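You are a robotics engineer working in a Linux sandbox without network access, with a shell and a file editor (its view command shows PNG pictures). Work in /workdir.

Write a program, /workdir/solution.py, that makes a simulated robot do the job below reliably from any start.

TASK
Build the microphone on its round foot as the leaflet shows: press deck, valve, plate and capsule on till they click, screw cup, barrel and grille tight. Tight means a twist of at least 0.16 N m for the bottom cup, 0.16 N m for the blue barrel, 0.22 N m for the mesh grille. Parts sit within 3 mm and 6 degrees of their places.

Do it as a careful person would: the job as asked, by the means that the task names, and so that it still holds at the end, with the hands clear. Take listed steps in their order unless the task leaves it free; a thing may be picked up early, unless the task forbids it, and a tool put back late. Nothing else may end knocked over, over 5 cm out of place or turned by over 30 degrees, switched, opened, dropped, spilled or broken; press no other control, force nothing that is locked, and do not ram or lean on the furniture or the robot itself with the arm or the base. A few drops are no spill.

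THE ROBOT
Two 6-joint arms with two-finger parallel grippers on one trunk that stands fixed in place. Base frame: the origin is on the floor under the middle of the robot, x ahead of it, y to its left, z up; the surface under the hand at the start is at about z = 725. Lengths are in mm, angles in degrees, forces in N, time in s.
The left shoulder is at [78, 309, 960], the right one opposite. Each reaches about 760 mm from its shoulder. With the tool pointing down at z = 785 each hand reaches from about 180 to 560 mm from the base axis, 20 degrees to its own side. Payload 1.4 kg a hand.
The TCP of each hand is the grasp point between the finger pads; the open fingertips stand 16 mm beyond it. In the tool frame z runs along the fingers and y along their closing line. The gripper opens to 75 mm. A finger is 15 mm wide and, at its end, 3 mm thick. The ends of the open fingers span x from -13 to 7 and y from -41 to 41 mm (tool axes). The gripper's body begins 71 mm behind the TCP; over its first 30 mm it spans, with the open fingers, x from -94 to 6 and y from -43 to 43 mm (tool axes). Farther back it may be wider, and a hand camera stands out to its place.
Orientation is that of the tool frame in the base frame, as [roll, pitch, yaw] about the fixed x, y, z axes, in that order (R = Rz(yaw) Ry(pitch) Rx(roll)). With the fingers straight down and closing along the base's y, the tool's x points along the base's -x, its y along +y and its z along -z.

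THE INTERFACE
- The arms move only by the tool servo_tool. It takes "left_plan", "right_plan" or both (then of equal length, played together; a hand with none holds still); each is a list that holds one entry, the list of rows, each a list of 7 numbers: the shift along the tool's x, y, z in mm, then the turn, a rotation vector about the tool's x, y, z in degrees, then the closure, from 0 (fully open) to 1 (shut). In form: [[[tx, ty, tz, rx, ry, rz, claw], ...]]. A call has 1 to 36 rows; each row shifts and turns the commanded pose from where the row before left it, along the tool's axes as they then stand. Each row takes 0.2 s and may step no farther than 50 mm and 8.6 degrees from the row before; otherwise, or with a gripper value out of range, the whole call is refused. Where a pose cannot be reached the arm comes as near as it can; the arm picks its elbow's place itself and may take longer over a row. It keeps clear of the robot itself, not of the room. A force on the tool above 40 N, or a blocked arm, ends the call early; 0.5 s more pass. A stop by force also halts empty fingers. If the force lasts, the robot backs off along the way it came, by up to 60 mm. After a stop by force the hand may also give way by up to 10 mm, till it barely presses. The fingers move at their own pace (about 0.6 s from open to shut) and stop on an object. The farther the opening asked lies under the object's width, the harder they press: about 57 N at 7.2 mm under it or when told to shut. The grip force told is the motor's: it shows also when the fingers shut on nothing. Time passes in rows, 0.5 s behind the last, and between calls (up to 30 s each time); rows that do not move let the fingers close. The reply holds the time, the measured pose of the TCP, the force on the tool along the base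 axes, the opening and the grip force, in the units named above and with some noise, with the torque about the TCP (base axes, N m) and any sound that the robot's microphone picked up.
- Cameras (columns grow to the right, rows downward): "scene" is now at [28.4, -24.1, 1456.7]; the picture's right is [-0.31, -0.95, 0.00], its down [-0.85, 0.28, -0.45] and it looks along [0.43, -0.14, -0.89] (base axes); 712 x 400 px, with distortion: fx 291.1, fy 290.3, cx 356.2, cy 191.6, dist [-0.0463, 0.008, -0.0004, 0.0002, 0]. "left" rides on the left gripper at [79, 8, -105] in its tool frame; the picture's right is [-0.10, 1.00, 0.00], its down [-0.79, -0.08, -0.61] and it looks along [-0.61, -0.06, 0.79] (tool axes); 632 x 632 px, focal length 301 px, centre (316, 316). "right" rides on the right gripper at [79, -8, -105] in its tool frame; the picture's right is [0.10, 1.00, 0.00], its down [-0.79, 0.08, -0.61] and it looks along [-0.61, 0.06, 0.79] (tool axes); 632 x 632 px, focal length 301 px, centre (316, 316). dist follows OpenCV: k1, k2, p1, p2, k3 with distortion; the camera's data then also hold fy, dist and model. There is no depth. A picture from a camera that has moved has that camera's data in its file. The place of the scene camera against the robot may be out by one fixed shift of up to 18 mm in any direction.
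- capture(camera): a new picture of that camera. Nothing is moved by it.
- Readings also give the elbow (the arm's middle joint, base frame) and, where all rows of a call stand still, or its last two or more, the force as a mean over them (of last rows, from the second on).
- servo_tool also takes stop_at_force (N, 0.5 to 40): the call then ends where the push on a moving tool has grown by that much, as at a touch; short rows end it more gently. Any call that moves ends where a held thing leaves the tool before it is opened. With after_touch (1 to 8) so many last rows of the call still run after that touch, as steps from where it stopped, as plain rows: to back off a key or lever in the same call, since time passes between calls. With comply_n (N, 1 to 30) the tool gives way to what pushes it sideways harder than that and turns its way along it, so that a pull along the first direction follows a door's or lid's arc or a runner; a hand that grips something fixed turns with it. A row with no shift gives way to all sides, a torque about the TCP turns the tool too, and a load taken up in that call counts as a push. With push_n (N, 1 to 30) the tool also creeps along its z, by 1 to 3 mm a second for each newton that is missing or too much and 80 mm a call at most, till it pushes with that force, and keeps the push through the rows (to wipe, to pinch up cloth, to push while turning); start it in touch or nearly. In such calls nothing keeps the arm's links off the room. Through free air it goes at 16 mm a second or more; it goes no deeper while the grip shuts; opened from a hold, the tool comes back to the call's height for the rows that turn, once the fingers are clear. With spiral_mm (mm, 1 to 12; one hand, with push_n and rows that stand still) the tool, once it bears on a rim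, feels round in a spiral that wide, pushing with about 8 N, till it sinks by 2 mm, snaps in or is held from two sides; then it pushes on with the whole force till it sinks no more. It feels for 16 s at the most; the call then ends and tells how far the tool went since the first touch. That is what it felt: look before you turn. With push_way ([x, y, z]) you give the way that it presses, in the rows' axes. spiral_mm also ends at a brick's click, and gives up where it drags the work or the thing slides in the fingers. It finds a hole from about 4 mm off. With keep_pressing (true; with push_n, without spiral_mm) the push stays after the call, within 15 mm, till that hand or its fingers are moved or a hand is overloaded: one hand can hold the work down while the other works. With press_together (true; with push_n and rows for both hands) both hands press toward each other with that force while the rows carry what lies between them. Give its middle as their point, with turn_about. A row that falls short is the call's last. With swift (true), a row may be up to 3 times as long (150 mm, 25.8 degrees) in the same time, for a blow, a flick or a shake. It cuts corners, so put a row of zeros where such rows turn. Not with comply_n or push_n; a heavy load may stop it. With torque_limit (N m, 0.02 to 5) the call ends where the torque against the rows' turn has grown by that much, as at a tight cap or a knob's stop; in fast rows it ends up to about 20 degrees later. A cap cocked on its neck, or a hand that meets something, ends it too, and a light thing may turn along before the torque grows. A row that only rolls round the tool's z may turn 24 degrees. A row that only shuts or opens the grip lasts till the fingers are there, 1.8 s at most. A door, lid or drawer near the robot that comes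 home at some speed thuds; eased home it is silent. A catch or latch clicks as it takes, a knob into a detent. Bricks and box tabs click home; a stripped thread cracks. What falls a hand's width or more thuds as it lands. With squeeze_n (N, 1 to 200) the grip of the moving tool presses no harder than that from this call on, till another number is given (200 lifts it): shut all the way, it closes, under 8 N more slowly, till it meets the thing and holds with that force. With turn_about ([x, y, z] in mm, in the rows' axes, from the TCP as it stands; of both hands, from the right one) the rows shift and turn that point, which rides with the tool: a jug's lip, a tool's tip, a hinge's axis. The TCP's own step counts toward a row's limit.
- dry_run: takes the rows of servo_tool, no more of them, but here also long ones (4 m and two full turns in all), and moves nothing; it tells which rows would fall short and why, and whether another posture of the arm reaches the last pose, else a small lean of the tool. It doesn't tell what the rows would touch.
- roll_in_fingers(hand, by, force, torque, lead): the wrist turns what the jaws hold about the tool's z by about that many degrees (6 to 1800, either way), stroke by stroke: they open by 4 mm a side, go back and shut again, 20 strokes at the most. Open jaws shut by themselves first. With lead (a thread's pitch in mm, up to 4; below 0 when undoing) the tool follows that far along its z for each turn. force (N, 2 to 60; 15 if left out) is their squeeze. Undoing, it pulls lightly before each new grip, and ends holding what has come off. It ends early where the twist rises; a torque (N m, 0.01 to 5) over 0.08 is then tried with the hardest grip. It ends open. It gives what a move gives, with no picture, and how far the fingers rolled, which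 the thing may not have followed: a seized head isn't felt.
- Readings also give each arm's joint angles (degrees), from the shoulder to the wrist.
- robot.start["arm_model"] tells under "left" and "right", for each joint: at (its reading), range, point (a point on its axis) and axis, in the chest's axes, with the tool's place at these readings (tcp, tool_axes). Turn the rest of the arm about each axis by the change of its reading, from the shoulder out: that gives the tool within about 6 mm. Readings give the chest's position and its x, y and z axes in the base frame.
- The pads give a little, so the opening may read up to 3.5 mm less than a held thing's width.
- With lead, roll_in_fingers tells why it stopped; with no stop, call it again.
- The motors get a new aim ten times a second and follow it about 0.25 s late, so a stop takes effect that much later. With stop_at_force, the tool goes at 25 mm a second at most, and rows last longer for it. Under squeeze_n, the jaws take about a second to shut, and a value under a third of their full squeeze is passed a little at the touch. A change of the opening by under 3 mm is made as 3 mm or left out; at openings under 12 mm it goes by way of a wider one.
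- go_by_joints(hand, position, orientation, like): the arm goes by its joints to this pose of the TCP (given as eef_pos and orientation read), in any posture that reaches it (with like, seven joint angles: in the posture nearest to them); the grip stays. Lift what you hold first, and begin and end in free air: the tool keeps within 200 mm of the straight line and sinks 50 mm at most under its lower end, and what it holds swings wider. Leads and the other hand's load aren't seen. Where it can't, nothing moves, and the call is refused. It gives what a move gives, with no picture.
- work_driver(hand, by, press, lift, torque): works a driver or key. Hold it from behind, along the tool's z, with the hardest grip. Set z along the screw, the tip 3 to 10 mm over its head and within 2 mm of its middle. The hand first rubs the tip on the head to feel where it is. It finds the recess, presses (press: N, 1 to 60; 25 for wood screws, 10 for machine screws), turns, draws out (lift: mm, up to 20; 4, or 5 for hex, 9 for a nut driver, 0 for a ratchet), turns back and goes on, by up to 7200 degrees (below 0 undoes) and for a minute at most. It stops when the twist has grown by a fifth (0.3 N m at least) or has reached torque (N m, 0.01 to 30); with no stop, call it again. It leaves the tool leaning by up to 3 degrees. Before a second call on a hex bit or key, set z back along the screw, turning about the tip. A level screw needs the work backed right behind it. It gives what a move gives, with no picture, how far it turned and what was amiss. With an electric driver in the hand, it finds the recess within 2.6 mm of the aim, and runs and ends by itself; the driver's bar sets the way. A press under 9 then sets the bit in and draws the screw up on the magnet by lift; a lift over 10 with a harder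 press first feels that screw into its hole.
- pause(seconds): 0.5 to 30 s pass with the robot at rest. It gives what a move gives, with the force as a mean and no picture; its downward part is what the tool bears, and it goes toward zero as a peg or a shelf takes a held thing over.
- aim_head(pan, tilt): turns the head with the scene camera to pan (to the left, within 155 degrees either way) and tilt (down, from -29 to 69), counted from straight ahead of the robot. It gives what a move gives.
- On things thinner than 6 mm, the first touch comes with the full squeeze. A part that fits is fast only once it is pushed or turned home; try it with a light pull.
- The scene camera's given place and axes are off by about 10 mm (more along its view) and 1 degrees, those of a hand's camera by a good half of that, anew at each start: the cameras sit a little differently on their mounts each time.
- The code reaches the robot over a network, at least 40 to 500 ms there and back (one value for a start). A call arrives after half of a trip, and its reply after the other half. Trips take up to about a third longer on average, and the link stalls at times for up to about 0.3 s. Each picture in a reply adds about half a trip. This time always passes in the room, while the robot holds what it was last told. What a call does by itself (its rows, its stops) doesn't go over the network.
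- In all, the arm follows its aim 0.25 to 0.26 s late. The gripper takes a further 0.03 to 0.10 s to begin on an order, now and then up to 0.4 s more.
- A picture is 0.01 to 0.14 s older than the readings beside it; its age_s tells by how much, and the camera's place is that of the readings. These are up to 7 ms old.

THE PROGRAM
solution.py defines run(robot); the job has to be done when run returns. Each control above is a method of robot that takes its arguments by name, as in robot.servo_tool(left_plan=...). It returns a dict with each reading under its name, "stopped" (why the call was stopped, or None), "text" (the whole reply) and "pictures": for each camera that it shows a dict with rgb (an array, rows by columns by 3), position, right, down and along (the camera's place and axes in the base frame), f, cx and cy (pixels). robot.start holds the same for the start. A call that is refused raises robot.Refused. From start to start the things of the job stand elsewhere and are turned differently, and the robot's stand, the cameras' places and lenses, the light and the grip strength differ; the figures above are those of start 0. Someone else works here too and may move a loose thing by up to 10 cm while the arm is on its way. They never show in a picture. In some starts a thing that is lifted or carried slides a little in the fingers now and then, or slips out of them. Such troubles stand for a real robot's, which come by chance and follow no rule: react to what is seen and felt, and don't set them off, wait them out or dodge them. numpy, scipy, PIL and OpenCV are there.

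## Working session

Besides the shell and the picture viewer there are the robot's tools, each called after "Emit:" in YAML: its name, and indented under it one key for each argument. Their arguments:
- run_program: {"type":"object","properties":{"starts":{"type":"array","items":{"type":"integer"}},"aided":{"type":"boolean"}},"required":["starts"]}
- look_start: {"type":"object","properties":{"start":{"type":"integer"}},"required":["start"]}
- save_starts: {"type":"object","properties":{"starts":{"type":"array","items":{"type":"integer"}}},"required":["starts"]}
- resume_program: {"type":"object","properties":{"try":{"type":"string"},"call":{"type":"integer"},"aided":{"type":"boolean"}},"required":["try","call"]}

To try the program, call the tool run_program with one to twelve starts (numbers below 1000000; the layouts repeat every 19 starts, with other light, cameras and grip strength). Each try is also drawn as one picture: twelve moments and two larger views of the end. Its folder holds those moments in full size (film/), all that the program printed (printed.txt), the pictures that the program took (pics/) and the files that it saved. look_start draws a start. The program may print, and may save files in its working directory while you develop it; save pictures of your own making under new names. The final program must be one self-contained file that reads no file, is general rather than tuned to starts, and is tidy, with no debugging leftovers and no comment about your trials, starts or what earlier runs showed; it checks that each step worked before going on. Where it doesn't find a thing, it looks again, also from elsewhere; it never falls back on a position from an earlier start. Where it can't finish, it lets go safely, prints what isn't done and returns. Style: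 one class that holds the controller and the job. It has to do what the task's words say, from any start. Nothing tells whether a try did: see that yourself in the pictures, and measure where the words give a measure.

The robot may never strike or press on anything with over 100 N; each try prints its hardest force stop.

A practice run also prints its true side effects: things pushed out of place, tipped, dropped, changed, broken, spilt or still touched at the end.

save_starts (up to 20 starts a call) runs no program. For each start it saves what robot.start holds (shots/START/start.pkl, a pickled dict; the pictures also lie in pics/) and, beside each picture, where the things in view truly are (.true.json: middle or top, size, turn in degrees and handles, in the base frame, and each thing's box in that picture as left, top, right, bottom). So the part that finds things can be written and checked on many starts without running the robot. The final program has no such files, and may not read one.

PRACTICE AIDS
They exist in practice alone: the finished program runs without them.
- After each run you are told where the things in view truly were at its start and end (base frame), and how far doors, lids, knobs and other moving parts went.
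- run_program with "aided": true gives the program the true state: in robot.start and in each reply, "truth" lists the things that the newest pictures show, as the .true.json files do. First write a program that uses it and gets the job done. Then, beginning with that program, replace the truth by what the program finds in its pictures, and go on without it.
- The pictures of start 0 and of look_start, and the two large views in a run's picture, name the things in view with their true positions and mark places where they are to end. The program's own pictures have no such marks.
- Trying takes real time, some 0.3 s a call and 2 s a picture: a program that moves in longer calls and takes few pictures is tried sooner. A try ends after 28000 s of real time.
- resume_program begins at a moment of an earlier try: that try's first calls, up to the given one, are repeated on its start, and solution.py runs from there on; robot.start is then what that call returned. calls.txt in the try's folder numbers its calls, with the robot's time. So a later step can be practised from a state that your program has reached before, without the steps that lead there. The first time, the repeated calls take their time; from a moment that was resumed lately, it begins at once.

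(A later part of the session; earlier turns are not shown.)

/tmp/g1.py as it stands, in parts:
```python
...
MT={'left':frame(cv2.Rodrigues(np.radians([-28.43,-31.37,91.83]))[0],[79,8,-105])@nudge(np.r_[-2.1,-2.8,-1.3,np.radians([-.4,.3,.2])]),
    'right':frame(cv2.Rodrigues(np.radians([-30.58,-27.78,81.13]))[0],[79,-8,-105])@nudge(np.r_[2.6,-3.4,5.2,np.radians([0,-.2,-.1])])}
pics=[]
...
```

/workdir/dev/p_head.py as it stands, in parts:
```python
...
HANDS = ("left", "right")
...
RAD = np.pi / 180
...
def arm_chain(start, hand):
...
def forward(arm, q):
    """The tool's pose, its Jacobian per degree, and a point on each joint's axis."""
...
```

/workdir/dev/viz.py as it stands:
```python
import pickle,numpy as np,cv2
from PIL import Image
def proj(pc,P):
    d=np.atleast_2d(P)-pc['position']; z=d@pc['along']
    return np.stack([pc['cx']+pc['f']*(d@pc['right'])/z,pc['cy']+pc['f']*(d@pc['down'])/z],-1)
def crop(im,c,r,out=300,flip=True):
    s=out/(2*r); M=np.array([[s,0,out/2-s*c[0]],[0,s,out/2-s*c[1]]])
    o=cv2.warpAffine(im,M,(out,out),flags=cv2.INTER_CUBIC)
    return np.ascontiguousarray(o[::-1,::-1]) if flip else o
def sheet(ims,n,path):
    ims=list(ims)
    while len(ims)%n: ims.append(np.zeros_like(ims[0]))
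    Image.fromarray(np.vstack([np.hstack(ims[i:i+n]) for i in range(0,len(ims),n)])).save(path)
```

View /tmp/a.png

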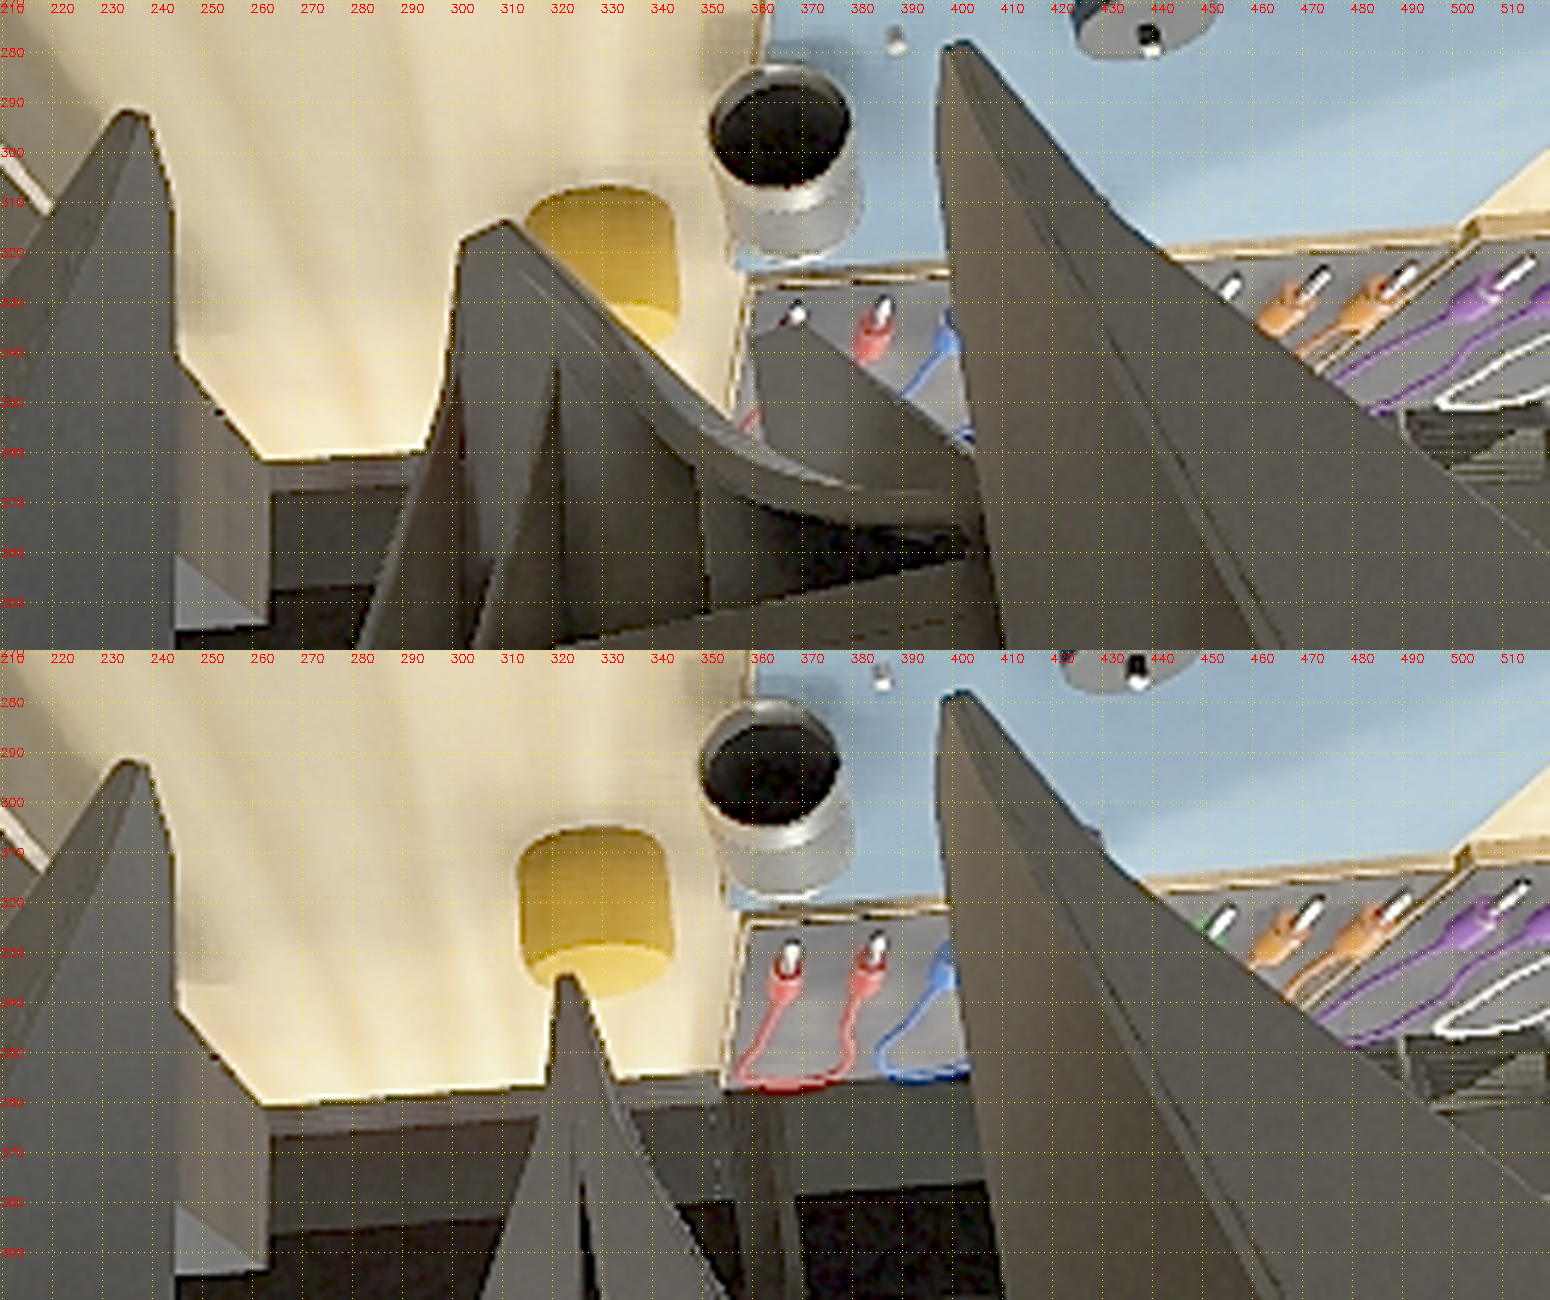

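```bash
cd /workdir; cat > /tmp/k1.py <<'E'
import pickle
exec(open('/workdir/dev/p_head.py').read())
np.set_printoptions(precision=2, suppress=True, linewidth=200)
for s in (0,5,9):
  st=pickle.load(open(f'/workdir/shots/{s}/start.pkl','rb'))
  print(st['chest position'],st['chest axes'])
  for h in HANDS:
    a=arm_chain(st,h); T,J,P=forward(a,np.array([0,0,90,0,90,0.]))
    print(s,h); print(np.c_[P,J[3:].T/RAD]); print(T[:3])
log=pickle.load(open('/workdir/runs/007_start0/log.pkl','rb'))
for i in (2,50,51,56): print(log[i][2]['text'],'\n')
E
python3 /tmp/k1.py | head -150
```

```text
[0.0, 0.1, 960.1] [[1.0, -0.0004, 0.0], [0.0004, 1.0, 0.0], [0.0, 0.0, 1.0]]
0 left
[[  60.    300.1   919.2     0.      0.     -1.  ]
 [  80.04  300.07  960.1    -0.      1.      0.  ]
 [  80.    300.13 1224.06   -0.      1.     -0.  ]
 [ 325.01  300.09 1284.05   -0.      1.      0.  ]
 [ 398.99  300.08 1323.57    0.      0.      1.  ]
 [ 434.33  300.1  1284.01   -1.     -0.      0.  ]]
[[  -0.     -0.      1.    565.31]
 [  -0.      1.      0.    300.16]
 [  -1.     -0.     -0.   1240.05]]
0 right
[[  60.   -299.9   919.2     0.      0.      1.  ]
 [  80.02 -299.88  960.1    -0.      1.      0.  ]
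 [  80.   -299.84 1224.09   -0.      1.     -0.  ]
 [ 325.01 -299.88 1284.16   -0.      1.     -0.  ]
 [ 398.96 -299.91 1323.65    0.      0.     -1.  ]
 [ 434.31 -299.88 1284.14    1.      0.      0.  ]]
[[   0.     -0.      1.    565.31]
 [   0.      1.      0.   -299.84]
 [  -1.      0.      0.   1240.22]]
[-0.1, 0.0, 959.9] [[1.0, -0.0004, 0.0], [0.0004, 1.0, 0.0], [0.0, 0.0, 1.0]]
5 left
[[  59.9   300.    919.      0.      0.     -1.  ]
 [  79.9   299.96  959.9    -0.      1.      0.  ]
 [  79.91  299.94 1223.89   -0.      1.     -0.  ]
 [ 324.9   299.98 1283.86   -0.      1.     -0.  ]
 [ 398.86  300.04 1323.35   -0.     -0.      1.  ]
 [ 434.21  300.01 1283.84   -1.     -0.     -0.  ]]
[[   0.     -0.      1.    565.15]
 [  -0.      1.      0.    300.  ]
 [  -1.     -0.      0.   1239.9 ]]
5 right
[[  59.9  -300.    919.      0.      0.      1.  ]
 [  79.86 -299.94  959.9    -0.      1.      0.  ]
 [  79.85 -300.   1223.91   -0.      1.     -0.  ]
 [ 324.94 -299.97 1283.88   -0.      1.     -0.  ]
 [ 398.93 -299.95 1323.4    -0.     -0.     -1.  ]
 [ 434.24 -299.97 1283.83    1.      0.     -0.  ]]
[[  -0.     -0.      1.    565.24]
 [  -0.      1.      0.   -299.91]
 [  -1.     -0.     -0.   1239.8 ]]
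[0.0, -0.1, 959.9] [[1.0, -0.0004, 0.0], [0.0004, 1.0, 0.0], [0.0, 0.0, 1.0]]
9 left
[[  60.    299.9   919.      0.      0.     -1.  ]
 [  80.    299.86  959.9     0.      1.      0.  ]
 [  80.05  299.85 1223.87    0.      1.      0.  ]
 [ 325.04  299.82 1283.83    0.      1.     -0.  ]
 [ 399.05  299.91 1323.28    0.      0.      1.  ]
 [ 434.35  299.85 1283.82   -1.      0.      0.  ]]
[[  -0.      0.      1.    565.3 ]
 [   0.      1.     -0.    299.85]
 [  -1.      0.     -0.   1239.72]]
9 right
[[  60.   -300.1   919.      0.      0.      1.  ]
 [  79.98 -300.11  959.9     0.      1.      0.  ]
 [  79.95 -300.1  1223.95    0.      1.      0.  ]
 [ 324.98 -300.11 1283.91    0.      1.      0.  ]
 [ 398.99 -300.07 1323.4     0.     -0.     -1.  ]
 [ 434.28 -300.09 1283.95    1.     -0.      0.  ]]
[[   0.      0.      1.    565.26]
 [   0.      1.     -0.   -300.14]
 [  -1.      0.      0.   1239.96]]
time: 7.2
left_eef_pos: [307.2, 85.6, 927.9]
left_orientation: [178.3, 30.2, 89.6]
left_force: [2.5, -0.4, 0.5]
left_torque: [0.11, -0.01, 0.06]
left_gripper_width: 75.1
left_gripper_force: 0.1
left_joint angles: [34.8, 1.3, 0.0, 116.4, 42.7, 66.5, -51.0]
left_elbow: [80.9, 284.8, 1224.1]
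right_eef_pos: [327.6, -42.6, 892.1]
right_orientation: [-179.4, -2.4, -135.5]
right_force: [-4.9, -4.2, 0.0]
right_torque: [-0.04, 0.03, -0.04]
right_gripper_width: 75.1
right_gripper_force: 0.1
right_joint angles: [44.2, 36.3, 0.0, 77.1, 68.9, 90.6, -0.3]
right_elbow: [186.0, -177.0, 1173.0]
right hand out of reach, approached as far as the arm can: row 9 (row 9: the arm would meet the other arm; short by 7.0 mm and 2.0 degrees)
right joints allow a turn about the tool's z of: [120.0, 0.0]
chest position: [0.0, 0.1, 960.1]
chest axes: [[1.0, 0.0, 0.0], [0.0, 1.0, 0.0], [0.0, 0.0, 1.0]]
head pan, tilt: [-18.0, 63.0] 

time: 56.6
left_eef_pos: [231.0, 86.8, 769.4]
left_orientation: [-175.5, 35.3, 114.3]
left_force: [-0.7, -1.4, 1.1]
left_torque: [0.3, -0.24, 0.17]
left_gripper_width: 25.5
left_gripper_force: 56.9
left_joint angles: [44.1, 10.8, 0.0, 156.7, -19.5, 73.4, -18.2]
left_elbow: [110.0, 251.0, 1219.0]
right_eef_pos: [317.9, -59.1, 891.8]
right_orientation: [-178.2, 0.6, 99.1]
right_force: [1.1, 0.5, -0.3]
right_torque: [0.01, 0.01, -0.05]
right_gripper_width: 0.0
right_gripper_force: 41.0
right_joint angles: [36.5, 17.4, 0.0, 104.8, 59.7, 89.7, 117.4]
right_elbow: [138.9, -241.0, 1211.9]
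left joints allow a turn about the tool's z of: [30.0, 0.0]
chest position: [0.0, 0.0, 960.1]
chest axes: [[1.0, -0.0001, 0.0001], [0.0001, 1.0, 0.0001], [-0.0001, -0.0001, 1.0]]
head pan, tilt: [-18.0, 63.0]
stops so far: 1, the hardest at 46 N
stopped in row 9 (left hand): the force on the tool passed its limit at 46 N (the readings are from after the stop); the commanded pose is now the measured one 

time: 58.0
left_eef_pos: [231.0, 86.4, 769.0]
left_orientation: [-175.6, 35.3, 114.2]
left_force: [-4.7, 6.7, 11.4]
left_mean force: [-3.65, 5.3, 8.91]
left_torque: [-0.02, -0.04, 0.03]
left_gripper_width: 25.5
left_gripper_force: 56.9
left_joint angles: [44.1, 11.1, 0.0, 156.7, -19.7, 73.5, -18.3]
left_elbow: [111.0, 251.0, 1219.0]
right_eef_pos: [317.8, -59.1, 891.7]
right_orientation: [-178.2, 0.6, 99.1]
right_force: [-0.7, 0.3, 0.3]
right_mean force: [0.13, -0.12, -0.05]
right_torque: [0.02, 0.01, -0.02]
right_gripper_width: 0.0
right_gripper_force: 41.4
right_joint angles: [36.5, 17.4, 0.0, 104.8, 59.7, 89.7, 117.4]
right_elbow: [138.9, -241.0, 1211.9]
left joints allow a turn about the tool's z of: [30.0, -10.0]
chest position: [-0.1, 0.2, 960.1]
chest axes: [[1.0, 0.0, 0.0002], [0.0, 1.0, -0.0001], [-0.0002, 0.0001, 1.0]]
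head pan, tilt: [-18.0, 63.0]
stops so far: 1, the hardest at 46 N 

time: 63.9
left_eef_pos: [224.7, 93.8, 776.2]
left_orientation: [-174.3, 33.7, 115.1]
left_force: [0.1, -2.2, -1.4]
left_torque: [-0.06, -0.07, 0.0]
left_gripper_width: 50.3
left_gripper_force: 0.0
left_joint angles: [43.6, 7.5, 0.0, 156.7, -14.2, 72.9, -18.4]
left_elbow: [99.0, 262.0, 1221.9]
left hand out of reach, approached as far as the arm can: row 1 (row 1: the arm would meet the robot's body; short by 9.0 mm and 1.0 degrees)
right_eef_pos: [317.9, -59.2, 891.7]
right_orientation: [-178.2, 0.6, 99.1]
right_force: [0.6, 0.9, 0.8]
right_torque: [0.01, 0.03, 0.0]
right_gripper_width: 0.0
```

```bash
cd /workdir; python3 -c "
import sys; sys.path.insert(0,'dev')
from viz import *
ims=[cv2.resize(np.array(Image.open(f'shots/{n}/pics/000_right.png').convert('RGB'))[::-1,::-1][200:],None,fx=.5,fy=.5,interpolation=cv2.INTER_AREA) for n in range(19)]
sheet(ims,5,'/tmp/a.png')
"
```

```text
(no output)
```

View /tmp/a.png

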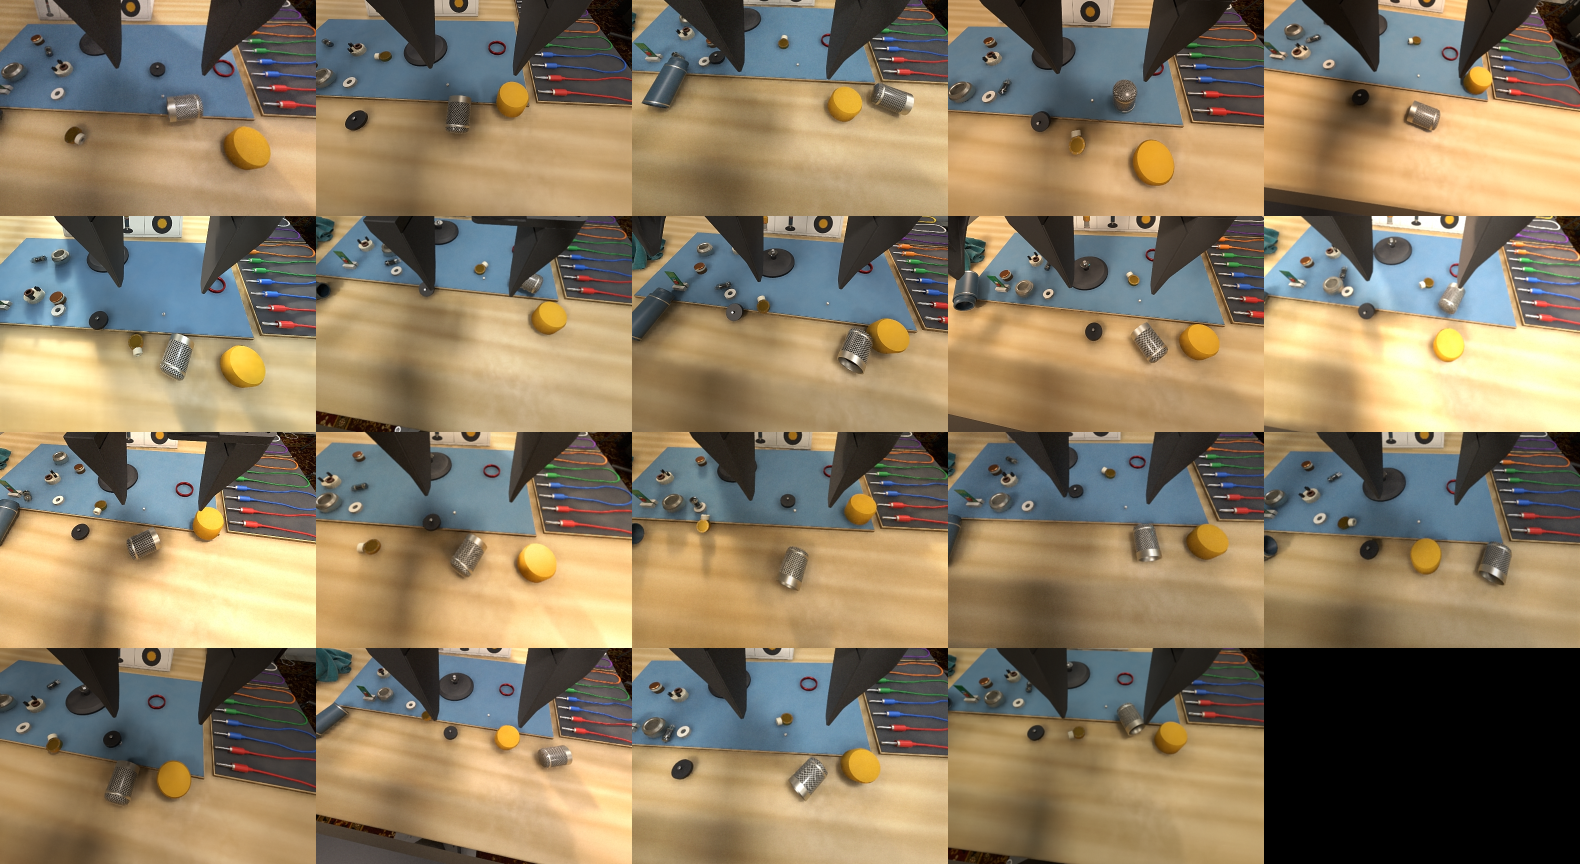

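```bash
cd /workdir; ls runs/007_start0/film; cat > /tmp/g3.py <<'E'
exec(open('/tmp/g1.py').read().split("if __name__")[0])
p=pics[9]; C=p['T']['left']@MT['left']
def ray(u,v): return C[:3,:3]@np.array([(u-315.5)/300.9,(v-315.5)/300.9,1])
# picture a.png panel 6 -> original px: u=631-(50+x), v=631-(100+y)
for nm,(x,y) in dict(b0=(1405-1064,760-532),b1=(1590-1064,945-532)).items():
    d=ray(631-50-x,631-100-y); P=C[:3,3]+d*(725-C[2,3])/d[2]; print(nm,P); X=P[0]
for nm,(x,y) in dict(t0=(1385-1064,712-532),t1=(1595-1064,835-532)).items():
    d=ray(631-50-x,631-100-y); print(nm,[C[:3,3]+d*(X-C[0,3])/d[0] for X in (170,185,200)])
im=[np.array(Image.open(f).convert('RGB')) for f in sorted(__import__('glob').glob('/workdir/runs/007_start0/film/*'))[:12]]
print(im[0].shape)
sheet([cv2.resize((255*(i/255.)**.6).astype(np.uint8)[40:300,100:500],None,fx=2,fy=2,interpolation=cv2.INTER_CUBIC) for i in (im[1],im[4],im[6],im[10])],2,'/tmp/a.png')
E
python3 /tmp/g3.py
```

```text
00_0s.png
01_7s.png
02_15s.png
03_20s.png
04_26s.png
05_31s.png
06_36s.png
07_41s.png
08_49s.png
09_57s.png
10_62s.png
11_64s.png
b0 [ 155.9 -267.2  725. ]
b1 [113.3  76.  725. ]
t0 [array([ 170. , -362.8,  788.4]), array([ 185. , -303.6,  807.9]), array([ 200. , -244.3,  827.4])]
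t1 [array([170. ,  96.6, 859.9]), array([185. , 108.7, 872.1]), array([200. , 120.8, 884.2])]
(400, 640, 3)
```

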